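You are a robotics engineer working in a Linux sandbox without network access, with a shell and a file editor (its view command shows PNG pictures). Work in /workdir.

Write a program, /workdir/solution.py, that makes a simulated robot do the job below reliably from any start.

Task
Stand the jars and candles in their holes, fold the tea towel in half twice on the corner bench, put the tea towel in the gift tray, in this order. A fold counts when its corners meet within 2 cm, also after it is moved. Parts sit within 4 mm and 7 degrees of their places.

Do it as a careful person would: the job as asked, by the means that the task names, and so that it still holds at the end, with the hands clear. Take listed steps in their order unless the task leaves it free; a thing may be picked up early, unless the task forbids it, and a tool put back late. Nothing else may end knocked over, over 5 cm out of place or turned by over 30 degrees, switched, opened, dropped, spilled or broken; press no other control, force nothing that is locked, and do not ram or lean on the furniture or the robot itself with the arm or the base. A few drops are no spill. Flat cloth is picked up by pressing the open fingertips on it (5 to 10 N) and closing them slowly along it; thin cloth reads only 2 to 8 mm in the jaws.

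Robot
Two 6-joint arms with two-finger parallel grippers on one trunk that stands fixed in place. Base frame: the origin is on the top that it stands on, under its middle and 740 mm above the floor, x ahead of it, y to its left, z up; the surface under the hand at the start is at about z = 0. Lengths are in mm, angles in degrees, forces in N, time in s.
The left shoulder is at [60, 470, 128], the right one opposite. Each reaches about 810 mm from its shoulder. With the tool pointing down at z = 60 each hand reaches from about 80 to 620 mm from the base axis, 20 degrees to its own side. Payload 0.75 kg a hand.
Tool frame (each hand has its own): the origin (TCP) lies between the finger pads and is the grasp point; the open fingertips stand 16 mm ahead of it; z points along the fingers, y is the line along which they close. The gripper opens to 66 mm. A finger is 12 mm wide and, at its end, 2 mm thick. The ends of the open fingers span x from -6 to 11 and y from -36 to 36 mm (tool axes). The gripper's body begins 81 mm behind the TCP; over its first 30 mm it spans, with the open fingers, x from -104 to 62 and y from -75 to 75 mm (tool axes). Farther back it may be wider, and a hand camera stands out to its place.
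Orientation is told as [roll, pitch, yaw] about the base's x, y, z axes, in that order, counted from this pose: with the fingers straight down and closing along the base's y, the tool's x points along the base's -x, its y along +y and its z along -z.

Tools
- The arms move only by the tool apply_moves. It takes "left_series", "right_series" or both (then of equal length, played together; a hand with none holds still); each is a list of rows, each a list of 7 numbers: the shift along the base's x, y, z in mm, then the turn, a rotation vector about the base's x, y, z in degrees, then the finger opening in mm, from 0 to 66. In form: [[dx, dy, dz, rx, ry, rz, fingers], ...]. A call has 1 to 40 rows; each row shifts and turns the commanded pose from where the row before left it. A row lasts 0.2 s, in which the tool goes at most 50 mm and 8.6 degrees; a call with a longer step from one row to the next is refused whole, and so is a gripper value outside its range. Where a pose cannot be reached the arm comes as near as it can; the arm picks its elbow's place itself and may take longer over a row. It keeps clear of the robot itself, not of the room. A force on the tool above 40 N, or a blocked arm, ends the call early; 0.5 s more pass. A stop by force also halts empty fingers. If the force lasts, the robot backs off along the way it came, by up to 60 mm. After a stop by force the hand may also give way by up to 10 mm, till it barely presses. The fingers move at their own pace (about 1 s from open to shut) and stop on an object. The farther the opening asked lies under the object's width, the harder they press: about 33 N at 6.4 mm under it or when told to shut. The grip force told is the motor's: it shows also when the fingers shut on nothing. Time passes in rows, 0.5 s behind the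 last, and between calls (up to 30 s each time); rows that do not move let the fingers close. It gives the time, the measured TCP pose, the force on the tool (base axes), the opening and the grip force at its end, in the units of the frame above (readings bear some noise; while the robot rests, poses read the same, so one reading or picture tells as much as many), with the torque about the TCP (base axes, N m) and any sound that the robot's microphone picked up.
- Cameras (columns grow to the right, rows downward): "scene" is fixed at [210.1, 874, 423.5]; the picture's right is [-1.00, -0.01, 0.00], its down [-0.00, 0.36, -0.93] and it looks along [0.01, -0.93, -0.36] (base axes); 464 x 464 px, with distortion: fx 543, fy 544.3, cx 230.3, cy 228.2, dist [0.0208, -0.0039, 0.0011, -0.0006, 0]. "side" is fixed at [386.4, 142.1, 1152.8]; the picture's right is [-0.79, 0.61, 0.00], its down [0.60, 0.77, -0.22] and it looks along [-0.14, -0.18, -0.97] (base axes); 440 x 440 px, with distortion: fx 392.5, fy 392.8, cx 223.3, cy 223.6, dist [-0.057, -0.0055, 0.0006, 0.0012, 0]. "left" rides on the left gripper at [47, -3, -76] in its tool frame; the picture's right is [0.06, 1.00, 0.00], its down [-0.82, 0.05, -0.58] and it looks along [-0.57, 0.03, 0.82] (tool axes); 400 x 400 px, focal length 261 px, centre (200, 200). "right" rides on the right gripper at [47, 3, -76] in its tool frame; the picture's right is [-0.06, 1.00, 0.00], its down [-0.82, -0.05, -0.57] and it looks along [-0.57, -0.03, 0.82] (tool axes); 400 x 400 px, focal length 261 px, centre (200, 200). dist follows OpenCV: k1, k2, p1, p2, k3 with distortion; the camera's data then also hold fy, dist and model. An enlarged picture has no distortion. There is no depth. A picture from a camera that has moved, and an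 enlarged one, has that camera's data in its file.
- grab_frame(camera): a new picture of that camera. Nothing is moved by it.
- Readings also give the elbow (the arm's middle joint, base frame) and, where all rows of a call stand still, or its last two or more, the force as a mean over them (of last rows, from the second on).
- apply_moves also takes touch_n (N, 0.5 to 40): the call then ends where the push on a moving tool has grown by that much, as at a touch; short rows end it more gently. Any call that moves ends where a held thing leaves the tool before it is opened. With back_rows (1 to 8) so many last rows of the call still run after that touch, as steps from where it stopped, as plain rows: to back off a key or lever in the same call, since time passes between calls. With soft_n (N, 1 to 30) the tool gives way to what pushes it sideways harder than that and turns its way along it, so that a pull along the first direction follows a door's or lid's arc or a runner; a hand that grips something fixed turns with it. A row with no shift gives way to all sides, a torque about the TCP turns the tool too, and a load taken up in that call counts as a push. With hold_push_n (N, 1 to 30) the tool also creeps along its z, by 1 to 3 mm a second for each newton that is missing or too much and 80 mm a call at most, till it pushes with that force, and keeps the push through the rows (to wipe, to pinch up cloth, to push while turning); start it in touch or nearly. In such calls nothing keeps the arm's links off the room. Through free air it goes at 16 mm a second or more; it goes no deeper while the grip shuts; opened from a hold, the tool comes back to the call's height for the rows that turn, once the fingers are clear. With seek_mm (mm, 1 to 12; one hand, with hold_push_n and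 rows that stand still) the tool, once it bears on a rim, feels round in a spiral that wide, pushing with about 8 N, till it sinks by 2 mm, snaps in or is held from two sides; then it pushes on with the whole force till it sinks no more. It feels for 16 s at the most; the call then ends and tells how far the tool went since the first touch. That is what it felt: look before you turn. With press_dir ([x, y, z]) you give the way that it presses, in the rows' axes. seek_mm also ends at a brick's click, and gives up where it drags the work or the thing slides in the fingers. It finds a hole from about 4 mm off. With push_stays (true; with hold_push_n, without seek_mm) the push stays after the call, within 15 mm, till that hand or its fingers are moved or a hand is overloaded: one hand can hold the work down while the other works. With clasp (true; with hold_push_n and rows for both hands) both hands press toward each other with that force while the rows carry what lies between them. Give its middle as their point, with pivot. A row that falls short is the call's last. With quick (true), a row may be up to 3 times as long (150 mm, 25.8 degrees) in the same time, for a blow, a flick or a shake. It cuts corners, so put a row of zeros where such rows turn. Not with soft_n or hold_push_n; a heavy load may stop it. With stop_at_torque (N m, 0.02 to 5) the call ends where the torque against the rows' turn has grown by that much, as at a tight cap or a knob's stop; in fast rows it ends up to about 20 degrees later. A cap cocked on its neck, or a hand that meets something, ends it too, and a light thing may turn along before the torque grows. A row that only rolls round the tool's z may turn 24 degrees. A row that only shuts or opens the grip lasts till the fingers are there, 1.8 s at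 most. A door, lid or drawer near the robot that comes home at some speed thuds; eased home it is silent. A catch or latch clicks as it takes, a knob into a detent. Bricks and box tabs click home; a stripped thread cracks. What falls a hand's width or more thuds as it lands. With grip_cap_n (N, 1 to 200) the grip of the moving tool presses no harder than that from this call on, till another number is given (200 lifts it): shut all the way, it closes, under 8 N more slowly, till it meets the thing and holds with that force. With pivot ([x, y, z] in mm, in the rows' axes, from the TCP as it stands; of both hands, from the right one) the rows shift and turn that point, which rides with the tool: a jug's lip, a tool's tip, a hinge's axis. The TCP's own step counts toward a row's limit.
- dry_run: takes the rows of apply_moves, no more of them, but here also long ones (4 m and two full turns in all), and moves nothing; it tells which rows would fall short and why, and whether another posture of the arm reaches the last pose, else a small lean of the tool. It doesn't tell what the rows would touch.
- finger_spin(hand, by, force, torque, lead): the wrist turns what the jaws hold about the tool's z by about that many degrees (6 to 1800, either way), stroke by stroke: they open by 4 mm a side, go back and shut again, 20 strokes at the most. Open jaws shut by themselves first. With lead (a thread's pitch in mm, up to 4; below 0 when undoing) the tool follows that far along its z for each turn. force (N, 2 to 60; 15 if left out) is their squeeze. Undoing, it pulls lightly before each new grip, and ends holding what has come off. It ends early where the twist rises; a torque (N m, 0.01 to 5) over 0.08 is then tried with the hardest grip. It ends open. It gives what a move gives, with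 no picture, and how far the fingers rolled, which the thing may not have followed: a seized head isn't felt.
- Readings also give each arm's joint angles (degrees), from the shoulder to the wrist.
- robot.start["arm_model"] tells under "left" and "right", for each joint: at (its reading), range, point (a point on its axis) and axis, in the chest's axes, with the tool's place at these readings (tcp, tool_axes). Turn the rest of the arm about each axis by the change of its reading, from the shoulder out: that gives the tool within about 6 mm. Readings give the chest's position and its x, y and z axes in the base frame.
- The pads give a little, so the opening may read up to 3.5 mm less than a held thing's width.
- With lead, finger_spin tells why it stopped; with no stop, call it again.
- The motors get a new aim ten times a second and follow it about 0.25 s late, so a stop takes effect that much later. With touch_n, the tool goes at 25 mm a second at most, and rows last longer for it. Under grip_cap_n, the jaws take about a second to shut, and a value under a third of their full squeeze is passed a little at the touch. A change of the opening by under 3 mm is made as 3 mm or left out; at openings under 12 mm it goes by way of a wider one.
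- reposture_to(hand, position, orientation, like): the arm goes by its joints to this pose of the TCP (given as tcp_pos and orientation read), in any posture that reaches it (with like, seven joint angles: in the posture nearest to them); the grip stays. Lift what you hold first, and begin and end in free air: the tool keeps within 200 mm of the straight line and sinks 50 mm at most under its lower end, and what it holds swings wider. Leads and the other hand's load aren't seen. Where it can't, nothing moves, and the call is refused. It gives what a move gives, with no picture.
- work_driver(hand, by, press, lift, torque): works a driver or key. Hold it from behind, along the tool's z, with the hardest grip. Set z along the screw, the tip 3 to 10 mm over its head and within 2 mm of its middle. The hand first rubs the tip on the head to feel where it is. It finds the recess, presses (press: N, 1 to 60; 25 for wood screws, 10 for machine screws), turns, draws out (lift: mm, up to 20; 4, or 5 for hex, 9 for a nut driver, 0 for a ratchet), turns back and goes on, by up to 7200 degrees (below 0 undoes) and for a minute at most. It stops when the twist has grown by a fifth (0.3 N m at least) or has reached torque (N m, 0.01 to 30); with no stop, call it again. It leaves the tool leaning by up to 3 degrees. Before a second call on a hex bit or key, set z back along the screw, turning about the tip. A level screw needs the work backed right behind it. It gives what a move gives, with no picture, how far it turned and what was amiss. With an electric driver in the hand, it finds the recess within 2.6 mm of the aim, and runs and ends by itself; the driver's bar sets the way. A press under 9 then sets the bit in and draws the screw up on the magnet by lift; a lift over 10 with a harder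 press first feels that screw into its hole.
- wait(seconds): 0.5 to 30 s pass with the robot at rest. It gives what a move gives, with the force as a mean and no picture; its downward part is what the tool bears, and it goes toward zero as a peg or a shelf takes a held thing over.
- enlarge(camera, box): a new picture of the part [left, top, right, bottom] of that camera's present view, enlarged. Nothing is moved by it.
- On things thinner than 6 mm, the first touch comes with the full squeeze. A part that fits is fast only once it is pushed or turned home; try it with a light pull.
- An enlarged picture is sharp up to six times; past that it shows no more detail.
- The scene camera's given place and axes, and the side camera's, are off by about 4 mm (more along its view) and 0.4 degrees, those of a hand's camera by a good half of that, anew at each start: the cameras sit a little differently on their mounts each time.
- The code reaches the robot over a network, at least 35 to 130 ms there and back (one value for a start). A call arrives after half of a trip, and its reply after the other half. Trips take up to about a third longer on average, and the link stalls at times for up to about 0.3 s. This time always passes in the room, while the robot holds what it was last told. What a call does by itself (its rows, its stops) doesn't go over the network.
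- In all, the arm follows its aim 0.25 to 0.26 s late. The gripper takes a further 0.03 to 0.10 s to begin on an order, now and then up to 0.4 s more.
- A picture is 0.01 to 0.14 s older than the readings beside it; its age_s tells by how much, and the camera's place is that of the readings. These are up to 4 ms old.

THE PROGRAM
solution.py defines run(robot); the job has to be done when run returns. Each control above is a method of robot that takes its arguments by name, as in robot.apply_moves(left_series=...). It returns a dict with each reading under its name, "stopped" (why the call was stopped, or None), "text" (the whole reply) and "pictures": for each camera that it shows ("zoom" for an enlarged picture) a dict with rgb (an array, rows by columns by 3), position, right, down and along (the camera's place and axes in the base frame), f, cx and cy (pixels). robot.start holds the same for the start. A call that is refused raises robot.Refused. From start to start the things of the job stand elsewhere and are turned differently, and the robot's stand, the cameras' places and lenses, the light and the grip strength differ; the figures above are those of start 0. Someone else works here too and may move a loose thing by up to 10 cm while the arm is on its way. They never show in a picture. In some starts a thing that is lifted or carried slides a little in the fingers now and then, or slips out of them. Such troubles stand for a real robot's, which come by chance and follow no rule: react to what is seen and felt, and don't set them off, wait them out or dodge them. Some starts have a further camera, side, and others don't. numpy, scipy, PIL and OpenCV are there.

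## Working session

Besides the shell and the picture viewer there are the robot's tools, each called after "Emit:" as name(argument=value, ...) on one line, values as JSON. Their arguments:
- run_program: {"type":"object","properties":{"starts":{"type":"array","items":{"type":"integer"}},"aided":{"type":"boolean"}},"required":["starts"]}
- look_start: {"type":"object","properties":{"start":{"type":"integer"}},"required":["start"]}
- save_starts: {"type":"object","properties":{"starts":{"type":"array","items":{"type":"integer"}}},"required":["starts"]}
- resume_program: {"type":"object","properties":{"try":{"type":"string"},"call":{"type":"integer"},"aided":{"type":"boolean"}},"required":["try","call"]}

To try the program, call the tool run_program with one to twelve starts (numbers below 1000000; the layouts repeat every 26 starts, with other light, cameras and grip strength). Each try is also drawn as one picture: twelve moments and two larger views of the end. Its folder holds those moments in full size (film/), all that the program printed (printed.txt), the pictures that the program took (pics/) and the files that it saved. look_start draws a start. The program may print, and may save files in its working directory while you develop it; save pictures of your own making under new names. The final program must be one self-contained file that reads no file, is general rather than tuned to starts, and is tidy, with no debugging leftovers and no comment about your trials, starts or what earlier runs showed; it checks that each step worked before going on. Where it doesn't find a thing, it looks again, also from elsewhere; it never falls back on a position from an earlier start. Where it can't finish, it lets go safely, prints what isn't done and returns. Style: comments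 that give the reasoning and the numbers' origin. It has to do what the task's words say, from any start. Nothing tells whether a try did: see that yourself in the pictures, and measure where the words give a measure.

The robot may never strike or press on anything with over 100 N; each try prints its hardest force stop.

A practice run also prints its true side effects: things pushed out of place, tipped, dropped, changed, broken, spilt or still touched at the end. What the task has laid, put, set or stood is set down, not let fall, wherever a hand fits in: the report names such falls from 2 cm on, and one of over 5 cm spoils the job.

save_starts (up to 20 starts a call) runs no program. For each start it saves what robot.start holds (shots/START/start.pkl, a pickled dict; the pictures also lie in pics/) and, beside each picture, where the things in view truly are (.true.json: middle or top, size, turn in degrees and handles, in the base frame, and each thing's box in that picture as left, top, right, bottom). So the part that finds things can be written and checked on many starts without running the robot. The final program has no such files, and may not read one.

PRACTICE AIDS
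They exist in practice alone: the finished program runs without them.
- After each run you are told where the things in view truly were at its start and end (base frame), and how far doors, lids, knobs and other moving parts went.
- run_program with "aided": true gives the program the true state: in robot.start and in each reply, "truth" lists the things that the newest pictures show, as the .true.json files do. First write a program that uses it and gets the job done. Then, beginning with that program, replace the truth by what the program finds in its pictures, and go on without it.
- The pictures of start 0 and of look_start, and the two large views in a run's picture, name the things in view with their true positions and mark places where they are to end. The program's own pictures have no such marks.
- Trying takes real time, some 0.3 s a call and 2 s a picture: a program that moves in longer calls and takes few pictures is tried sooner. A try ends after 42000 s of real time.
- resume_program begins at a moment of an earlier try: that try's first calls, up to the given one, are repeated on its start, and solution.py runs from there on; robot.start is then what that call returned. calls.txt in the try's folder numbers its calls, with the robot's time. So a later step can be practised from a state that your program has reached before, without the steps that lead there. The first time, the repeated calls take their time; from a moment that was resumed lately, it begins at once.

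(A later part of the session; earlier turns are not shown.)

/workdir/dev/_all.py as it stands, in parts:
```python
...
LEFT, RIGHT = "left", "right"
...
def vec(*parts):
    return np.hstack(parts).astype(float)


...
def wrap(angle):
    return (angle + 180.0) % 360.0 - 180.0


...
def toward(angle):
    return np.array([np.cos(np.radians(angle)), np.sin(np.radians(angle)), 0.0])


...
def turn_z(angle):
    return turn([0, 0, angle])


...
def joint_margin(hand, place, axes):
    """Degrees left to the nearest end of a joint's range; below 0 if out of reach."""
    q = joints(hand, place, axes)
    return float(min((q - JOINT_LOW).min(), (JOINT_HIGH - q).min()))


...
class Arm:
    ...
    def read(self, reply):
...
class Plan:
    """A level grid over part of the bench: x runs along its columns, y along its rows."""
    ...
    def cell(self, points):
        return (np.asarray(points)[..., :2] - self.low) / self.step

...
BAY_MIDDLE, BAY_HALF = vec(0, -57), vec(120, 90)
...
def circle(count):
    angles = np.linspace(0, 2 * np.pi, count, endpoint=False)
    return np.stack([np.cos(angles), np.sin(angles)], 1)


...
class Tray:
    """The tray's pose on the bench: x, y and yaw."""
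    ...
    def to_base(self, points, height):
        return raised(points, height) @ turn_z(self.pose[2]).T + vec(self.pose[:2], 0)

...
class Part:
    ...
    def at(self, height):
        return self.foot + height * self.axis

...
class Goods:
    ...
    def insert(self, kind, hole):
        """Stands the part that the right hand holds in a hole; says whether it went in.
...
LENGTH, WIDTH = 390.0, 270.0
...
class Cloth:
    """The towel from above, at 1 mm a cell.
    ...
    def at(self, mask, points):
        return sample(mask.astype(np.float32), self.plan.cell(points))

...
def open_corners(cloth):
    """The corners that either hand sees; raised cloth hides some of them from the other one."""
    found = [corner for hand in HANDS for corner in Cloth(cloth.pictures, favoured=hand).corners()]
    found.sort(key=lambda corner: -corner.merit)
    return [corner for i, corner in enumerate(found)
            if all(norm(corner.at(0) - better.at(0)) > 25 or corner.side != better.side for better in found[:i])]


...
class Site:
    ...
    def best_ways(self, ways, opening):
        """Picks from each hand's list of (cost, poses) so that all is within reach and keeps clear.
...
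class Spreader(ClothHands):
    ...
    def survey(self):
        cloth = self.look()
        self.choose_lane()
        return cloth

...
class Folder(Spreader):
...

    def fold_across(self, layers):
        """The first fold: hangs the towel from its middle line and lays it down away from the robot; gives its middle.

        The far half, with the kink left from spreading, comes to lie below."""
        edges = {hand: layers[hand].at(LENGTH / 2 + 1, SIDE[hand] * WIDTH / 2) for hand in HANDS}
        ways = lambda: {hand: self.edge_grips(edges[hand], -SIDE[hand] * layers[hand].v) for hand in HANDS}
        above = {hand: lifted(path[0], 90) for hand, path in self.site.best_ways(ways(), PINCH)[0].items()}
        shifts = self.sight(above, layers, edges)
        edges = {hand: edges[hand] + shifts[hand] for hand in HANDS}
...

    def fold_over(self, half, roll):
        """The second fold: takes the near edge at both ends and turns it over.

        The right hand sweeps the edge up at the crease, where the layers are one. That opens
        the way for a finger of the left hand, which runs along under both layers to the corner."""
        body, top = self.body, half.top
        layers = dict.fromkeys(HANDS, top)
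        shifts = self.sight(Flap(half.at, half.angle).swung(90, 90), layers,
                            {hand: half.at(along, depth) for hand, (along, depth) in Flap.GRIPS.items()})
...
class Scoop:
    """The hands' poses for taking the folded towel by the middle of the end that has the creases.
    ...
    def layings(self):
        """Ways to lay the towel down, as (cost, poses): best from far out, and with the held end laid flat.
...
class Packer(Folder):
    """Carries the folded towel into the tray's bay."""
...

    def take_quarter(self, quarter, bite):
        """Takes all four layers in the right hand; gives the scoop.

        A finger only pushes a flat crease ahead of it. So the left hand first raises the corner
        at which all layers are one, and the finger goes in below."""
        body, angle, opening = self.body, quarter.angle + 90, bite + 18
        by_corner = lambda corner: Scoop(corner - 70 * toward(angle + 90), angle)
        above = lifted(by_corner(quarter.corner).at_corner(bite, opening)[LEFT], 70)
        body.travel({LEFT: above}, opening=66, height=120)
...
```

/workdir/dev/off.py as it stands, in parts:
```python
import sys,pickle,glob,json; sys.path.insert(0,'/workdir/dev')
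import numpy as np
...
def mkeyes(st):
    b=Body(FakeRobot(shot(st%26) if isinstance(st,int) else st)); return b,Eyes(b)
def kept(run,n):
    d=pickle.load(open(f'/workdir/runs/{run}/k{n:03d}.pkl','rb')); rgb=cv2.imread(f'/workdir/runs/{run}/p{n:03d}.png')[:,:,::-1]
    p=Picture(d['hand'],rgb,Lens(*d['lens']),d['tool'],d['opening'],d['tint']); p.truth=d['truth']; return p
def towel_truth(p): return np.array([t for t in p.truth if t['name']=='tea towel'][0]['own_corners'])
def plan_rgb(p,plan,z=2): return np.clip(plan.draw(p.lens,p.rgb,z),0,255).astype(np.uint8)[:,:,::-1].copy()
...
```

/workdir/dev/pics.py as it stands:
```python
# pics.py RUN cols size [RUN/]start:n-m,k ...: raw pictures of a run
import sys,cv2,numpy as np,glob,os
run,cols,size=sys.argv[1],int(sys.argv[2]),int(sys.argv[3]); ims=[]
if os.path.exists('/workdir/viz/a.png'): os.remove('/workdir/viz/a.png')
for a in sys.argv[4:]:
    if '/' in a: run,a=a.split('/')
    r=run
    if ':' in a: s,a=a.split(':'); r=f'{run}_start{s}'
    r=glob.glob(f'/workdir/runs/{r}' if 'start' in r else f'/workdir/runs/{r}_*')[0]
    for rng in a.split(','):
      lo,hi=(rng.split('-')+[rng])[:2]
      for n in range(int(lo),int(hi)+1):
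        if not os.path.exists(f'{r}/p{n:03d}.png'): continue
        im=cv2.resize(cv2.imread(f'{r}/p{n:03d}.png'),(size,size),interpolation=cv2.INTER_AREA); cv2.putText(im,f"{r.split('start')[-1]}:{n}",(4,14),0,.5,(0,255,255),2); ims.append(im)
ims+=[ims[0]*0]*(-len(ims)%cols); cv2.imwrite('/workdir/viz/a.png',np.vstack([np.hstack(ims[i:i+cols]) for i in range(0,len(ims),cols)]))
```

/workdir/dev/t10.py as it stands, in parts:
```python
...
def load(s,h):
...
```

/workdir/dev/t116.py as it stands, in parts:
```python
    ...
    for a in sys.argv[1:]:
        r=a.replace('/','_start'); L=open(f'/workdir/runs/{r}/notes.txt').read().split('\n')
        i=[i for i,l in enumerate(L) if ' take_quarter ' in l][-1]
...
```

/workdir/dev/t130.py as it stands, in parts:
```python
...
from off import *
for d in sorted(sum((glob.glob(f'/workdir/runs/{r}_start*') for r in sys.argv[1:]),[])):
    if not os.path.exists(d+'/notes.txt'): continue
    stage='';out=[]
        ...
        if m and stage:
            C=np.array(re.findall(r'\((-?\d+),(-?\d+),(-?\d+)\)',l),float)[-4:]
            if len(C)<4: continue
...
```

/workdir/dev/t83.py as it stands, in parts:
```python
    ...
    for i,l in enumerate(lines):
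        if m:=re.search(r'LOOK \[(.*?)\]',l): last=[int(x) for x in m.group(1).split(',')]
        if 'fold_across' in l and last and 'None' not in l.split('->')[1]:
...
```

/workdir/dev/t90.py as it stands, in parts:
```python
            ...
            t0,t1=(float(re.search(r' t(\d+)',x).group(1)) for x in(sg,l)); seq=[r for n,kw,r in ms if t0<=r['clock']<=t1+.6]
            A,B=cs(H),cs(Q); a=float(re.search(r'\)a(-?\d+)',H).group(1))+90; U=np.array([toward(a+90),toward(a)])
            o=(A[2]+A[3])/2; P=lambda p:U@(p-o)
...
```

```bash
cd /workdir; cat > dev/t131.py <<'E'
# fold 2: how c0 moves between half, mid swing and end; sight shifts
import sys,re,os; sys.path.insert(0,'/workdir/dev')
from off import *
tri=lambda l: np.array(re.findall(r'\((-?\d+),(-?\d+),(-?\d+)\)',l),float)
for d in sorted(sum((glob.glob(f'/workdir/runs/{r}_start*') for r in sys.argv[1:]),[])):
    if not os.path.exists(d+'/notes.txt'): continue
    Ls=open(d+'/notes.txt').read().split('\n')
    for i,l in enumerate(Ls):
        if ' fold_over ' in l:
            s=[x for x in Ls[:i] if ' sight ' in x][-2:]; q=[x for x in Ls[i:] if 'QUARTER' in x]
            if not q: continue
            a=float(re.search(r'\)a(-?\d+)',l).group(1)); F=np.array([-toward(a),toward(a+90)]).T
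            A,B,C=tri(s[0]),tri(s[1]),tri(q[0])[-4:]
            f=lambda v:'%3d,%3d'%tuple((v@F).round())
            if len(B)<6: print(d[-12:],'NONE',s[1][:70],'c3-c0',f(C[3]-C[0])); continue
            print(d.split('/')[-1].replace('_start','/').ljust(8),'a%4d'%a,'| L0',f(A[0]),'R0',f(A[1]),'| dL',f(B[0]-A[0]),'dR',f(B[1]-A[1]),'| c1 mid',f(B[3]-A[3]),'c1 end',f(C[1]-B[3]),'c0 end',f(C[0]-B[2]),'| c2-c1 half',f(A[4]-A[3])[:3],'mid',f(B[4]-B[3])[:3],'end',f(C[2]-C[1]),'open',l.split('open')[-1])
E
python3 dev/t131.py 146 148 154 162
```

```text
146/52   a -84 | L0   1,  1 R0   0,  0 | dL   1,  3 dR   1, -6 | c1 mid   0,  4 c1 end   1, -2 c0 end   1, -2 | c2-c1 half  -9 mid -13 end  -3, -6 open  20.5 19.4
146/61   a -94 | L0   3,  0 R0   2,  0 | dL  -1, -2 dR  -2, -4 | c1 mid  -1, -3 c1 end   3, -8 c0 end   3, -8 | c2-c1 half -10 mid -11 end  -4,  3 open  20.3 19.5
146/62   a -85 | L0   2, -2 R0   2, -1 | dL   4,-12 dR   3, -5 | c1 mid   5,-14 c1 end   2, -2 c0 end   2, -3 | c2-c1 half  -6 mid -28 end  -8,  6 open  20.4 19.7
146/72   a -93 | L0   0,  3 R0   1,  2 | dL  -3, -8 dR  -4, -8 | c1 mid  -7, -3 c1 end   5, -7 c0 end   4, -7 | c2-c1 half -14 mid -11 end  -4, -1 open  20.2 19.5
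146/73   a -91 | L0   3, -1 R0   0,  1 | dL  -7,  0 dR  -4,-10 | c1 mid  -7, -1 c1 end   0,  0 c0 end  -1,  1 | c2-c1 half  -6 mid  -7 end  -4,  4 open  20.2 19.8
146/74   a -88 | L0   2, -1 R0   0, -2 | dL   0, -2 dR  -3, -5 | c1 mid  -3,  5 c1 end   0,  2 c0 end   0,  1 | c2-c1 half -13 mid -25 end -15,  4 open  20.5 20.5
146/75   a -89 | L0  -1,  1 R0   0,  1 | dL  -2, -3 dR  -9, -9 | c1 mid  -5,  2 c1 end   1,  2 c0 end   0,  0 | c2-c1 half -10 mid -11 end  -7,  3 open  20.2 20.5
146/77   a -86 | L0  -1,  0 R0   0,  3 | dL  -3, -6 dR  -3, -8 | c1 mid  -3, -7 c1 end   4, -4 c0 end   4, -5 | c2-c1 half  -7 mid  -6 end   1,  0 open  20.3 20.5
148/79   a -93 | L0   0,  1 R0  -3,  2 | dL   0,  1 dR   0, -6 | c1 mid  -2,  4 c1 end  -1,  2 c0 end   0,  1 | c2-c1 half -12 mid  -6 end   2,-15 open  20.3 19.9
148/80   a -86 | L0   0,  0 R0   2,  0 | dL   0,  3 dR   1, -7 | c1 mid  -4,  5 c1 end   3, -4 c0 end   2, -4 | c2-c1 half -24 mid  -2 end   2, -4 open  20.5 19.8
148/82   a -83 | L0  -2,  4 R0  -5,  4 | dL  -2, -1 dR  -2, -3 | c1 mid   0, 12 c1 end   1,  3 c0 end   0,  3 | c2-c1 half -12 mid -13 end  -8, -4 open  20.2 19.8
148/83   a -87 | L0  -2,  2 R0  -3,  2 | dL   1,  4 dR  -1, -7 | c1 mid  -1,  6 c1 end   2, -4 c0 end   2, -5 | c2-c1 half -14 mid  -6 end  -2, -4 open  20.5 20.2
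148/84   a -92 | L0   1, -1 R0  -3, -2 | dL   0,  4 dR   1, -4 | c1 mid   0,  3 c1 end   4, -8 c0 end   4, -8 | c2-c1 half  -3 mid -11 end  -7,  0 open  20.2 19.7
148/85   a -85 | L0   4,  2 R0  -2,  7 | dL  -3,  2 dR  -4,-10 | c1 mid  -5,  4 c1 end  -1, -2 c0 end  -1, -3 | c2-c1 half  -6 mid  -6 end  -4,  0 open  20.2 20.0
148/86   a -93 | L0   0,  0 R0   0,  0 | dL   2, -2 dR   0, -2 | c1 mid   3, -3 c1 end   3, -3 c0 end   3, -3 | c2-c1 half  -6 mid -15 end  -7, -2 open  20.4 20.0
154/89   a -85 | L0   0,  1 R0  -3,  0 | dL  -1,  2 dR   1,-11 | c1 mid  -3,  3 c1 end   0, -4 c0 end   1, -4 | c2-c1 half  -7 mid  -4 end  -2, -4 open  20.2 20.0
154/90   a -85 | L0  -2,  1 R0  -4,  0 | dL   2, -2 dR   4,-11 | c1 mid   0,  0 c1 end   0, -1 c0 end   1, -2 | c2-c1 half  -3 mid  -9 end   2, -3 open  20.4 19.8
154/91   a -85 | L0   0,  0 R0   0,  0 | dL   5, -1 dR   5, -8 | c1 mid   5, -2 c1 end   2, -1 c0 end   2, -1 | c2-c1 half  -8 mid -17 end  -7, -1 open  20.5 20.1
154/92   a -88 | L0  -2, -1 R0  -6,  2 | dL   4, -3 dR   4, -7 | c1 mid   3, -3 c1 end   1, -6 c0 end   1, -6 | c2-c1 half  -2 mid -10 end  -1,  1 open  20.3 19.8
154/93   a -91 | L0   1,  4 R0   2,  4 | dL   2,  0 dR   1,-11 | c1 mid   0,  1 c1 end   2, -7 c0 end   1, -7 | c2-c1 half  -8 mid -10 end  -5,  0 open  20.3 20.3
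154/94   a -87 | L0   1,  2 R0   2,  3 | dL   2, -4 dR   1,-11 | c1 mid   1, -4 c1 end   0,  1 c0 end   0,  1 | c2-c1 half  -8 mid -12 end  -8,  2 open  20.2 20.0
154/95   a -94 | L0  -1,  2 R0  -1,  1 | dL   2, -8 dR   8, -6 | c1 mid   4,-11 c1 end   1,  2 c0 end   1,  2 | c2-c1 half   0 mid -10 end  -4,  0 open  19.8 19.8
154/96   a -89 | L0   0, -2 R0   1, -6 | dL   2,  1 dR   3, -7 | c1 mid   2,  3 c1 end   3,-11 c0 end   4,-12 | c2-c1 half  -7 mid -12 end  -6, -1 open  20.2 20.2
162/100  a -86 | L0   1,  0 R0  -1, -2 | dL   0, -8 dR  -2, -9 | c1 mid  -2, -7 c1 end   2,  5 c0 end   1,  4 | c2-c1 half  -1 mid -20 end -16, 12 open  20.6 20.1
162/102  a -84 | L0  -2,  0 R0  -4,  3 | dL   3, -3 dR   3, -8 | c1 mid   1, -3 c1 end  -1,  9 c0 end  -1,  8 | c2-c1 half  -5 mid -13 end  -5, -2 open  20.2 20.2
162/103  a -84 | L0  -1,  0 R0  -4,  4 | dL   0, -3 dR   0,-14 | c1 mid  -1, -2 c1 end   0,  2 c0 end   0,  1 | c2-c1 half  -6 mid  -9 end  -4,  3 open  20.4 20.1
162/104  a -88 | L0   1,  1 R0  -1, -2 | dL   4, -7 dR   4, -7 | c1 mid   4, -8 c1 end   2, -2 c0 end   1, -2 | c2-c1 half  -3 mid -18 end  -5,  0 open  20.3 19.8
162/105  a -91 | L0  -1,  0 R0  -4,  2 | dL   0,  2 dR   1, -4 | c1 mid  -1,  3 c1 end   1,  2 c0 end   1,  2 | c2-c1 half  -3 mid  -4 end   1, -4 open  20.4 19.7
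162/107  a -85 | L0  -1,  4 R0  -2,  4 | dL   4,-13 dR   5, -6 | c1 mid   5,-15 c1 end   1,  3 c0 end   0,  3 | c2-c1 half  -2 mid -19 end -10,  6 open  19.5 19.7
162/109  a -84 | L0  -1,  2 R0  -3,  3 | dL   0,  2 dR   1, -9 | c1 mid  -1,  4 c1 end   3, -5 c0 end   3, -6 | c2-c1 half  -6 mid  -9 end  -2,  1 open  20.2 19.8
162/97   a -88 | L0  -1,  1 R0   0,  0 | dL   5, -7 dR   5, -6 | c1 mid   6, -9 c1 end  -1, 11 c0 end   0, 11 | c2-c1 half  -8 mid -16 end  -3, -3 open  20.2 20.2
162/97   a -88 | L0  -1,  1 R0   1, -1 | dL   3, -5 dR   0, -8 | c1 mid   2, -7 c1 end   1, 13 c0 end   0, 12 | c2-c1 half  -5 mid -13 end  -3, -2 open  20.2 20.4
162/98   a -93 | L0  -1,  3 R0   2,  3 | dL   2, -1 dR   0,-10 | c1 mid   1, -2 c1 end  -2, 19 c0 end  -1, 20 | c2-c1 half  -8 mid  -8 end  -4, -3 open  20.4 19.6
162/99   a -87 | L0   2, -1 R0   1, -1 | dL  -1, -2 dR  -2, -8 | c1 mid  -2,  0 c1 end   0,  4 c0 end   0,  4 | c2-c1 half   0 mid  -8 end  -2, -2 open  20.3 20.0
```

```bash
cd /workdir; for r in 162_start100 162_start107 146_start62 146_start74 162_start105 162_start109; do grep -B3 " fold_over " runs/$r/notes.txt | grep sight | tail -1 | cut -c1-150; done; python3 dev/pics.py 162 6 266 100:109-110 107:153-154 146/62:114-115 146/74:126-127 162/105:110-111 162/109:120-121
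```

```text
#414 t714 sight [110] -> {l:(-8,-0,0), r:(-11,-4,0)} open (499,114,1) (491,116,6) (357,87,139) (364,111,125) gaps [9, 28, 183, 191, 199, 174]
#561 t960 sight [154] -> {l:(-9,2,0), r:(-2,2,0)} open (459,159,1) (458,159,2) (329,129,132) (328,124,131) gaps [1, 5, 187, 185, 186, 186]
#435 t763 sight [115] -> {l:(-14,5,0), r:(-6,5,0)} open (446,178,1) (448,176,9) (322,137,135) (322,134,136) gaps [8, 3, 188, 182, 187, 183]
#469 t867 sight [127] -> {l:(-3,2,0), r:(-7,-3,0)} open (484,117,3) (484,119,5) (350,89,132) (348,88,131) gaps [2, 2, 189, 187, 188, 187]
#416 t710 sight [111] -> {l:(2,-1,0), r:(-2,-3,0)} open (482,114,1) (482,114,4) (340,112,127) (339,114,124) gaps [3, 3, 188, 187, 189, 186]
#441 t762 sight [121] -> {l:(4,-1,0), r:(-6,-3,0)} open (481,155,1) (477,159,4) (335,135,134) (334,135,130) gaps [6, 4, 196, 194, 198, 192]
```

View /workdir/viz/a.png

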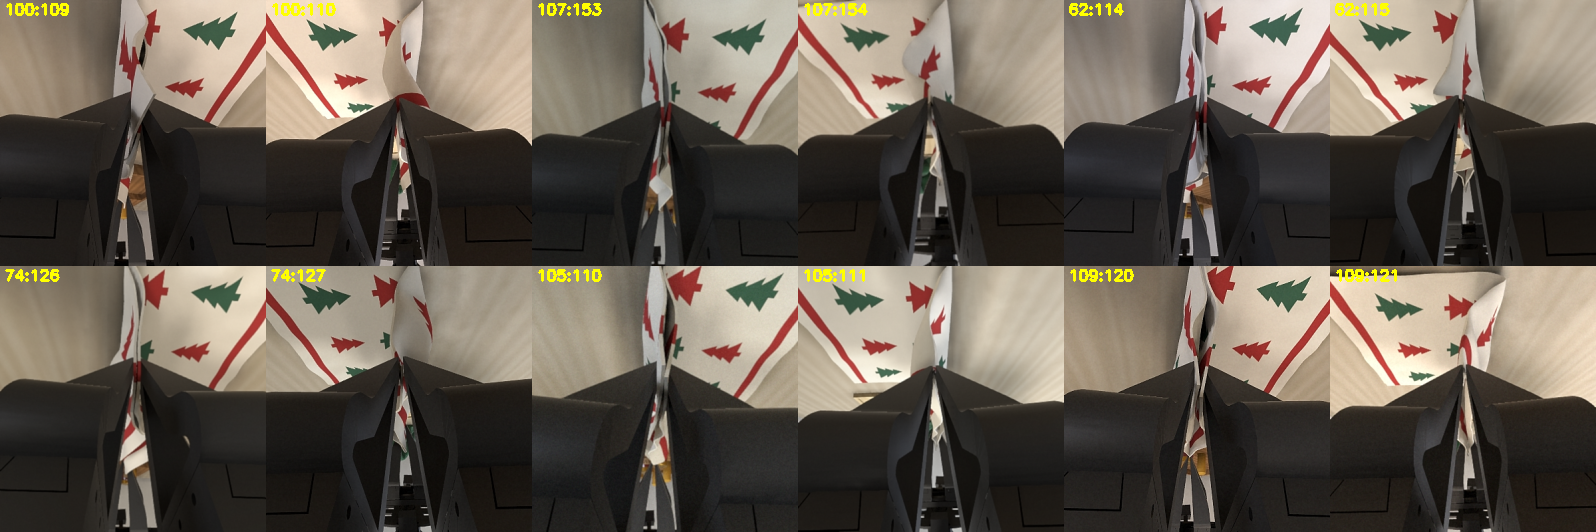

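```bash
cd /workdir; cat > dev/t132.py <<'E'
# laying variants per run
import sys,re,os; sys.path.insert(0,'/workdir/dev')
from off import *
b,e=mkeyes(0); t=Packer(b,e)
cases=[('119',(387,-460,-112)),('111',(411,-367,-85))]
for d in sorted(sum((glob.glob(f'/workdir/runs/{r}_start*') for r in sys.argv[1:]),[])):
    if os.path.exists(d+'/cal.pkl'): cases.append((d.split('start')[-1],pickle.load(open(d+'/cal.pkl','rb'))[3]))
names=[(a,*v) for a in (0,180) for v in product((265,250,235),(0,15,30,45),(30,20,10,0))]
for n,pose in sorted(cases,key=lambda c:int(c[0])%26):
    tray=e.survey.tray=Tray(pose)
    ways=[way for angle in (tray.pose[2],tray.pose[2]+180) for way in Scoop(tray.to_base(BAY_MIDDLE,0)+turn_z(angle)@vec(-LENGTH/4,4,0),angle).layings()]
    p,short=t.site.best_ways({RIGHT:ways},10); i=[k for k,w in enumerate(ways) if w[1] is p[RIGHT]][0]
    print(int(n)%26,n,vec(pose).round(),'dir %d'%wrap(pose[2]+names[i][0]),names[i],'cost %.0f short %.1f'%(ways[i][0],short),'margins',[int(joint_margin(RIGHT,*q)) for q in p[RIGHT]])
E
python3 dev/t132.py 146 148 154 162
```

```text
0 52 [ 329. -425.  354.] dir -6 (0, 265, 15, 0) cost 15 short 0.0 margins [26, 26, 25, 21, 17, 13, 11, 12, 13, 3]
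0 104 [ 330. -423.  353.] dir -6 (0, 265, 0, 0) cost 12 short 0.0 margins [16, 27, 26, 25, 21, 16, 13, 12, 13, 3]
1 79 [ 413. -383.   65.] dir -114 (180, 265, 15, 30) cost 3 short 0.0 margins [17, 17, 19, 22, 26, 34, 45, 37, 31, 31]
1 105 [ 420. -383.   65.] dir -115 (180, 265, 15, 30) cost 3 short 0.0 margins [18, 18, 20, 24, 27, 36, 46, 36, 30, 29]
2 80 [ 439. -368.  287.] dir -73 (0, 265, 15, 30) cost 3 short 0.0 margins [15, 15, 14, 13, 13, 14, 20, 31, 36, 31]
3 81 [ 350. -354.  185.] dir -175 (0, 250, 0, 30) cost 6 short 0.0 margins [7, 9, 12, 18, 23, 29, 25, 19, 20, 4]
3 107 [ 356. -363.  184.] dir -176 (0, 250, 0, 30) cost 6 short 0.0 margins [7, 9, 12, 18, 23, 29, 25, 19, 19, 4]
4 82 [ 408. -370.  331.] dir 151 (180, 265, 0, 20) cost 4 short 0.0 margins [5, 7, 14, 19, 24, 30, 30, 29, 31, 19]
4 108 [ 394. -377.  329.] dir 149 (180, 250, 0, 30) cost 8 short 0.0 margins [5, 6, 11, 17, 22, 28, 26, 22, 24, 10]
5 83 [ 409. -378.   49.] dir -130 (180, 265, 15, 20) cost 7 short 0.0 margins [12, 12, 15, 20, 25, 34, 43, 40, 33, 34]
5 109 [ 407. -375.   49.] dir -130 (180, 265, 0, 20) cost 4 short 0.0 margins [4, 4, 9, 15, 20, 31, 42, 40, 34, 34]
6 84 [ 405. -377.  302.] dir -58 (0, 265, 30, 30) cost 6 short 0.0 margins [10, 11, 10, 8, 7, 5, 9, 18, 18, 16]
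7 111 [ 411. -367.  -85.] dir -85 (0, 265, 15, 30) cost 3 short 0.0 margins [5, 5, 5, 5, 7, 12, 22, 34, 41, 37]
7 85 [ 411. -371.  275.] dir -84 (0, 265, 15, 30) cost 3 short 0.0 margins [5, 5, 5, 5, 6, 12, 21, 34, 40, 36]
8 86 [ 417. -354.  245.] dir -114 (0, 265, 30, 30) cost 6 short 0.0 margins [8, 9, 11, 15, 18, 28, 39, 40, 36, 28]
9 61 [ 441. -349.  157.] dir -22 (180, 265, 45, 30) cost 9 short 0.0 margins [30, 17, 22, 27, 32, 24, 15, 7, 5, 17]
10 62 [ 387. -341.  144.] dir -36 (180, 265, 0, 30) cost 0 short 0.0 margins [27, 41, 41, 36, 32, 25, 24, 20, 19, 24]
11 89 [ 335. -343.   92.] dir -87 (180, 265, 0, 30) cost 0 short 0.0 margins [12, 12, 12, 12, 14, 20, 30, 43, 45, 45]
12 90 [ 354. -370.    4.] dir -175 (180, 250, 15, 30) cost 9 short 0.0 margins [3, 3, 5, 11, 16, 29, 29, 26, 28, 14]
13 91 [ 375. -339.  208.] dir -152 (0, 265, 15, 30) cost 3 short 0.0 margins [4, 8, 12, 18, 23, 29, 26, 21, 22, 6]
14 92 [ 398. -339.  270.] dir -89 (0, 265, 30, 30) cost 6 short 0.0 margins [3, 4, 5, 7, 9, 17, 27, 39, 45, 43]
15 119 [ 387. -460. -112.] dir -112 (0, 265, 45, 30) cost 9 short 0.0 margins [2, 4, 3, 5, 7, 15, 24, 36, 43, 39]
15 93 [ 376. -461.  247.] dir -112 (0, 250, 45, 30) cost 15 short 0.5 margins [1, 4, 1, 3, 5, 13, 23, 35, 41, 38]
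16 94 [ 447. -372.  269.] dir -91 (0, 265, 15, 30) cost 3 short 0.0 margins [9, 9, 10, 11, 13, 20, 29, 41, 47, 44]
17 95 [ 363. -404.  352.] dir -7 (0, 265, 0, 0) cost 12 short 0.0 margins [13, 28, 29, 29, 26, 21, 18, 17, 17, 8]
18 96 [ 336. -460.   13.] dir 13 (0, 265, 0, 10) cost 8 short 0.0 margins [4, 20, 27, 27, 24, 20, 15, 9, 6, 4]
19 97 [ 345. -363.  180.] dir 0 (180, 265, 0, 10) cost 8 short 0.0 margins [18, 32, 40, 33, 27, 20, 15, 14, 14, 2]
20 72 [ 384. -415.   84.] dir -95 (180, 265, 30, 30) cost 6 short 0.0 margins [18, 19, 20, 21, 22, 27, 35, 44, 44, 47]
20 98 [ 383. -414.   85.] dir -94 (180, 265, 30, 30) cost 6 short 0.0 margins [18, 19, 20, 21, 22, 27, 34, 44, 45, 46]
21 73 [ 366. -350.  106.] dir -73 (180, 265, 0, 30) cost 0 short 0.0 margins [25, 25, 23, 22, 21, 23, 30, 41, 43, 42]
21 99 [ 370. -351.  107.] dir -72 (180, 265, 0, 30) cost 0 short 0.0 margins [27, 26, 24, 23, 22, 24, 30, 41, 42, 41]
22 74 [ 333. -347.  165.] dir -15 (180, 265, 0, 30) cost 0 short 0.0 margins [25, 39, 36, 30, 25, 15, 10, 10, 9, 3]
22 100 [ 335. -344.  165.] dir -14 (180, 265, 0, 30) cost 0 short 0.0 margins [25, 39, 37, 30, 25, 16, 11, 9, 9, 4]
23 75 [ 387. -362.  114.] dir -65 (180, 265, 0, 30) cost 0 short 0.0 margins [32, 32, 30, 28, 26, 26, 30, 38, 37, 38]
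23 101 [ 386. -360.  114.] dir -65 (180, 265, 0, 30) cost 0 short 0.0 margins [33, 33, 30, 27, 26, 26, 30, 38, 37, 38]
24 102 [ 390. -360.  240.] dir -120 (0, 265, 30, 30) cost 6 short 0.0 margins [5, 6, 7, 12, 15, 26, 38, 38, 37, 26]
25 77 [ 335. -367.  346.] dir -14 (0, 265, 0, 0) cost 12 short 3.7 margins [22, 31, 30, 23, 18, 12, 9, 8, 8, -1]
25 103 [ 350. -390.  345.] dir -15 (0, 265, 0, 0) cost 12 short 0.2 margins [20, 28, 29, 26, 21, 15, 12, 11, 11, 1]
```

```bash
cd /workdir; for d in runs/146_start* runs/148_start* runs/154_start* runs/162_start*; do echo -n "${d#runs/} "; grep -oE " (hang_out|widen|pull_apart|shake_out|open_ear|FLAT|fold_across|fold_over|take_quarter|TROUBLE|ABORT) .*" $d/notes.txt | sed -E 's/^ (hang_out|widen|pull_apart|shake_out|open_ear).*-> (T|F).*/\1\2/; s/^ FLAT.* (up|down) .*/[\1]/; s/^ (fold_across|fold_over|take_quarter|TROUBLE|ABORT).*/\1/' | sed 's/hang_outT/H/;s/hang_outF/h/;s/widenT/W/;s/widenF/w/;s/pull_apartT/P/;s/pull_apartF/p/;s/shake_outT/S/;s/shake_outF/s/;s/open_earT/E/;s/open_earF/e/;s/fold_across/F1/;s/fold_over/F2/;s/take_quarter/T/' | tr '\n' ' '; echo; done; cat src/20_motion.py
```

```text
146_start52 P H [up] [up] F1 F2 T 
146_start61 P H [up] H [down] E [down] H [up] [up] F1 F2 T 
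146_start62 P H [up] H [down] H [up] [up] F1 F2 T 
146_start72 P H [up] H [down] E [down] H [up] [up] F1 H P P P H H H [up] [up] F1 F2 T 
146_start73 P H [up] [up] F1 F2 T 
146_start74 P H [up] [up] F1 H H H [up] F1 F2 T 
146_start75 P H P P p S P H H [down] e H [up] [up] F1 F2 TROUBLE 
146_start77 P H [up] H [down] E [down] H [up] [up] F1 F2 T 
148_start79 P H [up] H [down] E [down] H [up] [up] F1 F2 T 
148_start80 P H [up] H [down] E [down] H [up] [up] F1 H [down] H [up] [up] F1 F2 T 
148_start81 P H [up] H H [up] H [down] E [down] H [up] [up] F1 H p S P P P S P p S P p S 
148_start82 P H [up] H [down] E [down] H [up] [up] F1 F2 T 
148_start83 P W H [up] H [down] E [down] H [up] [up] F1 F2 T 
148_start84 P H [up] [up] F1 F2 T 
148_start85 P H [up] [up] [up] F1 F2 T 
148_start86 P H [up] [up] F1 F2 T 
154_start89 P H [up] H [down] E [down] H [up] [up] F1 F2 T 
154_start90 P H [up] [up] F1 F2 T 
154_start91 P H [up] H [down] E [down] H [up] [up] F1 F2 T 
154_start92 P H [up] [up] [up] [up] F1 F2 T 
154_start93 P H [up] H [down] E [down] H [up] [up] F1 F2 P P P S P P P S P P P S P P P S TROUBLE 
154_start94 H P H H [up] [up] F1 F2 T 
154_start95 P H H H H [down] H [up] [up] F1 F2 T 
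154_start96 P H [up] [up] F1 H H H [up] H [down] H [up] [up] F1 F2 T 
162_start100 P H [up] [up] F1 F2 T 
162_start101 P 
162_start102 P H [up] [up] [up] F1 F2 T 
162_start103 P H [up] H [down] E [down] H [up] [up] F1 F2 T 
162_start104 P H [up] [up] F1 F2 T 
162_start105 P H [up] H [down] H [up] [up] F1 F2 T 
162_start107 P H [up] H [down] E [down] H [up] [up] [up] F1 F2 T 
162_start108 TROUBLE 
162_start109 P W H [up] H [down] E [down] H [up] [up] F1 F2 T 
162_start97 P H [up] H [down] E [down] H [up] [up] F1 H [down] e H [up] [up] F1 F2 P P P S W H H H H [up] [up] F1 F2 T 
162_start98 P H [up] H [down] E [down] H [up] [up] F1 F2 T 
162_start99 P H [up] [up] F1 F2 T 


# ---------------------------------------------------------------- moving

ROW_TIME, ROW_TURN, MAX_ROWS = 0.2, 7.8, 40


def parked(hand):
    return vec(300, 330 * SIDE[hand], 280), tool_axes(0)


class Arm:
    """One arm: its last reading, and how far each joint's command stands ahead of it (its play).

    The command itself is never told. For each joint, a Kalman filter over the play and the
    friction's size learns both from where the free arm comes to rest."""

    def __init__(self, hand):
        self.hand = hand
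        self.play, self.friction = np.zeros(6), np.ones(6)
        self.doubt = np.tile(np.diag([1.0, 0.25 ** 2]), (6, 1, 1))
        self.asked_opening = None
        self.bias = PoseBias(hand)

    def read(self, reply):
        get = lambda name: reply[f"{self.hand}_{name}"]
        self.read_place = vec(get("tcp_pos"))
        self.read_axes = Rotation.from_euler("xyz", get("orientation"), degrees=True).as_matrix() @ FINGERS_DOWN
        self.force = vec(get("wrist_force"))
        # The elbow is straight at a reading of 11 degrees.
        self.turned_over = get("joint angles")[3] < 11
        self.opening = get("opening")
        self.grip = get("grasp_force")
        if self.asked_opening is None:
            self.asked_opening = 0.0 if self.grip > 5 else min(self.opening, 66.0)

    @property
    def pose(self):
        return self.bias.true_pose(self.read_place, self.read_axes)

    @property
    def place(self):
        return self.pose[0]

    @property
    def axes(self):
        return self.pose[1]

    def command(self, q):
        frames, _, _, tcp = links(self.hand, q + joint_lag(self.hand, q)[0] + self.play)
        return tcp, frames[5]

    def rows(self, poses, opening):
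        """Rows that take the arm through `poses` (as read), with the joints' lag allowed for."""
        q = joints(self.hand, self.read_place, self.read_axes)
        place, axes = self.command(q)
        rows, play = [], self.play
        for pose in poses:
            next_q = joints(self.hand, *pose)
            friction = joint_lag(self.hand, next_q)[1] * self.friction
            self.play = np.clip(self.play + 5 * (next_q - q), -friction, friction)
            next_place, next_axes = self.command(next_q)
            rows.append(vec(next_place - place, rotvec(next_axes @ axes.T), opening).tolist())
            q, place, axes = next_q, next_place, next_axes
        self.play = play
        return rows

    def moved(self, rows, reply, bearing):
        """Takes a move's reply; what the rows asked and the joints did not follow is their play."""
        before = expected = joints(self.hand, self.read_place, self.read_axes)
        place, axes = self.command(before)
        for row in rows:
            place, axes = place + row[:3], turn(row[3:6]) @ axes
            asked = joints(self.hand, place, axes)
            weight, friction = joint_lag(self.hand, expected)
            way = np.clip((asked - weight - expected) / (friction * self.friction), -1, 1)
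            expected = asked - weight - way * friction * self.friction
        self.read(reply)
        self.asked_opening = rows[-1][6]
        q = joints(self.hand, self.read_place, self.read_axes)
        weight, friction = joint_lag(self.hand, q)
        self.play = asked - q - weight
        if reply["stopped"] or f"{self.hand} hand out of reach" in reply["text"]:
            self.play = np.clip(-weight, -friction, friction)
        elif not bearing:
            self.doubt[:, 0, 0] += (0.15 * friction) ** 2 * (abs(q - before).sum() / 20 + 0.1)
            for j in range(6):
                if abs(q[j] - before[j]) > 0.08 and abs(way[j]) > 0.9:
                    self.learn_play(j, np.sign(way[j]) * friction[j])
                elif abs(self.play[j]) > friction[j] * self.friction[j]:
                    self.learn_play(j, np.sign(self.play[j]) * friction[j])

    def learn_play(self, j, edge):
        """Joint j was dragged along, so its play is truly at this edge of the friction's band."""
        slopes, noise = vec(1, edge), (0.3 * abs(edge) + 0.02) ** 2
        surprise = self.play[j] - edge * self.friction[j]
        if surprise ** 2 > 6 * (slopes @ self.doubt[j] @ slopes + noise):
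            # The robot has shifted the command by itself, as it does to keep up a push.
            self.doubt[j, 0, 0] += 25 * surprise ** 2
        gain = self.doubt[j] @ slopes / (slopes @ self.doubt[j] @ slopes + noise)
        self.doubt[j] -= np.outer(gain, slopes @ self.doubt[j])
        self.play[j] -= gain[0] * surprise
        self.friction[j] = np.clip(self.friction[j] + gain[1] * surprise, 0.4, 1.8)


class Body:
    """Moves the two arms along straight lines between true poses."""

    def __init__(self, robot):
        self.robot = robot
        self.arm = {hand: Arm(hand) for hand in HANDS}
        for arm in self.arm.values():
            arm.read(robot.start)

    def apply(self, series, bearing=False, **options):
        """Plays rows for one hand or both; gives why they were stopped, or None.

        `bearing` tells that the move ends against something, which says nothing about friction."""
        parts = np.max([[np.ceil(max(norm(row[:3]) / 49.5, norm(row[3:6]) / 8.5, 1)) for row in rows]
                        for rows in series.values()], axis=0).astype(int).tolist()
        series = {hand: [[v / n for v in row[:6]] + row[6:] for row, n in zip(rows, parts) for _ in range(n)]
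                  for hand, rows in series.items()}
        count = len(next(iter(series.values())))
        for first in range(0, count, MAX_ROWS):
            part = {hand: rows[first:first + MAX_ROWS] for hand, rows in series.items()}
            reply = self.robot.apply_moves(**{f"{hand}_series": rows for hand, rows in part.items()}, **options)
            for hand, arm in self.arm.items():
                if hand in part:
                    arm.moved(part[hand], reply, bearing or "hold_push_n" in options)
                else:
                    arm.read(reply)
            self.reply = reply
            if reply["stopped"]:
                return reply["stopped"]
        return None

    def follow(self, paths, speed=220.0, opening=None, rest=1, **options):
        """Takes each hand in `paths` through its list of (place, axes), the hands in step."""
        knots = {}
        for hand, path in paths.items():
            arm = self.arm[hand]
            places, axes = zip((arm.read_place, arm.read_axes), *(arm.bias.read_pose(*pose) for pose in path))
            knots[hand] = np.array(places), Rotation.from_matrix(np.array(axes))
        length = np.max([np.maximum(np.linalg.norm(np.diff(places, axis=0), axis=1) / (speed * ROW_TIME),
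                                    np.degrees((turns[1:] * turns[:-1].inv()).magnitude()) / ROW_TURN)
                         for places, turns in knots.values()], axis=0)
        times = vec(0, np.cumsum(np.maximum(length, 1e-3)))
        ticks = np.linspace(0, times[-1], int(np.ceil(times[-1])) + 1)[1:]
        series = {}
        for hand, (places, turns) in knots.items():
            arm = self.arm[hand]
            poses = zip(np.array([np.interp(ticks, times, column) for column in places.T]).T,
                        Slerp(times, turns)(ticks).as_matrix())
            asked = arm.asked_opening if opening is None else opening
            series[hand] = arm.rows(poses, asked) + [[0] * 6 + [asked]] * rest
        return self.apply(series, **options)

    def move(self, hand, place, axes=None, **options):
        axes = self.arm[hand].axes if axes is None else axes
        return self.follow({hand: [(vec(place), axes)]}, **options)

    def route(self, hand, goal, height, spread):
        """Up to `height`, outward by `spread`, by the joints to the same beside the goal, and in to it."""
        ends = [within_reach(hand, vec(place[:2], height), axes) if place[2] < height else (place, axes)
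                for place, axes in (self.arm[hand].pose, goal)]
        floor = min(place[2] for place, _ in ends)
        aside = [joints(hand, place + [0, SIDE[hand] * spread, 0], axes) for place, axes in ends]
        between = [links(hand, q) for q in np.linspace(*aside, 14)]
        between = [(vec(tcp[:2], max(tcp[2], floor)), frames[5]) for frames, _, _, tcp in between]
        return [ends[0]] + between + [ends[1], goal]

    def routes(self, goals, height):
        """The most direct routes for the hands in `goals` on which the arms keep apart.

        If need be, they use up the 15 mm by which the hands' balls are too large."""
        still = {hand: self.arm[hand].pose for hand in HANDS if hand not in goals}
        for gap, (spread, lift) in product((20, 0, -15), ((0, 0), (70, 0), (150, 0), (150, 120), (240, 120))):
            paths = {hand: self.route(hand, goal, height + lift, spread) for hand, goal in goals.items()}
            gaps = [clearance({**still, **dict(zip(paths, poses))}, 40) for poses in zip(*paths.values())]
            if min(gaps) >= min(gap, gaps[0] - 3, gaps[-1] - 3):
                return paths
        raise Trouble("the arms are in each other's way")

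    def restore_elbow(self, hand):
        """Brings back an elbow that has turned over at full stretch, which no row can do."""
        arm = self.arm[hand]
        place, axes = within_reach(hand, arm.read_place + 30 * UP, arm.read_axes)
        arm.read(self.robot.reposture_to(
            hand=hand, position=place.tolist(), like=np.insert(joints(hand, place, axes), 2, 0).tolist(),
            orientation=Rotation.from_matrix(axes @ FINGERS_DOWN).as_euler("xyz", degrees=True).tolist()))
        arm.play = np.zeros(6)

    def travel(self, goals, height=150.0, **options):
        """Moves to the poses in `goals`, not sideways below `height`.

        Up there the joints go straight to their goal, so no joint leaves its range on the way.
        A row that brushes the end of the reach ends its call; the rest is then planned anew."""
        for _ in range(3):
            stopped = self.follow(self.routes(goals, height), **options)
            if stuck := [hand for hand in goals if self.arm[hand].turned_over and self.arm[hand].place[2] > 80]:
                for hand in stuck:
                    self.restore_elbow(hand)
            elif stopped or all(norm(self.arm[hand].place - pose[0]) < 25 for hand, pose in goals.items()):
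                break
        return stopped

    def park(self, hands=HANDS, **options):
        return self.travel({hand: parked(hand) for hand in hands}, **options)

    def settle(self, goals, tolerance=2.0, tries=3, **options):
        """Moves to the poses in `goals` and takes up what the soft joints leave over."""
        for _ in range(tries):
            stopped = self.follow({hand: [pose] for hand, pose in goals.items()}, rest=1, **options)
            goals = {hand: pose for hand, pose in goals.items()
                     if norm(self.arm[hand].place - pose[0]) > tolerance}
            if stopped or not goals:
                return stopped
        return None

    def shift(self, shifts, rows=1, **options):
        """Shifts the command as it stands, as is needed while a hand bears on something."""
        return self.apply({hand: [vec(vec(by) / rows, 0, 0, 0, self.arm[hand].asked_opening).tolist()] * rows
                           for hand, by in shifts.items()}, **options)

    def fingers(self, hands, openings, **options):
        return self.apply({hand: [[0] * 6 + [float(o)] for o in openings] for hand in hands}, **options)
```

```bash
cd /workdir; cat > dev/t133.py <<'E'
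# plan views of the LOOKs after call N with open corners: RUN/start N
import sys,re,os; sys.path.insert(0,'/workdir/dev')
from off import *
plan=Plan((60,-260),(600,280),2.0); ims=[]
for arg in sys.argv[2:]:
    r,n0,n1=(arg.split(':')+['99999'])[:3]; r=r.replace('/','_start'); act=''
    for l in open(f'/workdir/runs/{r}/notes.txt'):
        m=re.search(r' (hang_out|widen|pull_apart|shake_out|open_ear|take_out|fold_across|fold_over|flatten) .*-> (.)',l)
        if m: act+=m.group(1)[0].upper() if m.group(2)!='F' else m.group(1)[0]
        m=re.search(r'LOOK \[(.*?)\]',l)
        if not m: continue
        if int(n0)<=int(l.split()[0][1:])<=int(n1):
            ps=[kept(r,int(x)) for x in m.group(1).split(',')][-4:]; c=Cloth(ps); cs=open_corners(c)
            im=plan_rgb(ps[-1],plan); im2=plan_rgb(ps[-2],plan); im[im.sum(2)<150]=im2[im.sum(2)<150]
            px=lambda p:tuple(int(v) for v in plan.cell(p))
            for k in cs: cv2.line(im,px(k.at(0)),px(k.at(k.length)),(255,0,0) if k.side>0 else (0,200,0),2); cv2.circle(im,px(k.at(0)),4,(255,0,255),1)
            try:
                for i,p in enumerate(towel_truth(ps[-1])): cv2.putText(im,str(i),px(p),0,.5,(0,0,0),2)
            except Exception: pass
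            cv2.putText(im,f"{r.split('start')[1]} {l.split()[0]} {act}",(3,14),0,.45,(0,255,255),1); ims.append(im)
        act=''
cols=int(sys.argv[1]); ims+=[ims[0]*0]*(-len(ims)%cols); cv2.imwrite('/workdir/viz/a.png',np.vstack([np.hstack(ims[i:i+cols]) for i in range(0,len(ims),cols)]))
E
grep -E "fold_across|shake_out" runs/148_start81/notes.txt runs/146_start75/notes.txt runs/162_start97/notes.txt | cut -c1-70; grep fold_over runs/162_start97/notes.txt | cut -c1-40
```

```text
runs/148_start81/notes.txt:#513 t881 fold_across {l:Layer(211,-9,0)a5.
runs/148_start81/notes.txt:#568 t1024 shake_out Cloth [C-1(285,11,0)L2
runs/148_start81/notes.txt:#616 t1139 shake_out Cloth [C-1(184,131,0)L
runs/148_start81/notes.txt:#642 t1206 shake_out Cloth [C-1(141,-64,0)L
runs/148_start81/notes.txt:#668 t1273 shake_out Cloth [C-1(133,-49,0)L
runs/146_start75/notes.txt:#370 t646 shake_out Cloth [C-1(215,-11,0)L3
runs/146_start75/notes.txt:#462 t874 fold_across {l:Layer(207,-11,0)a2
runs/162_start97/notes.txt:#395 t699 fold_across {l:Layer(204,-14,0)a3
runs/162_start97/notes.txt:#472 t898 fold_across {l:Layer(212,-12,0)a1
runs/162_start97/notes.txt:#562 t1123 shake_out Cloth [C1(132,-72,0)L1
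runs/162_start97/notes.txt:#668 t1380 fold_across {l:Layer(210,-17,0)a
#512 t988 fold_over Half(368,13,0)a-88 n
#708 t1470 fold_over Half(371,15,0)a-88 
```

```bash
cd /workdir; python3 dev/t133.py 6 148/81:513 146/75:345:420 162/97:512:660
```

```text
(no output)
```

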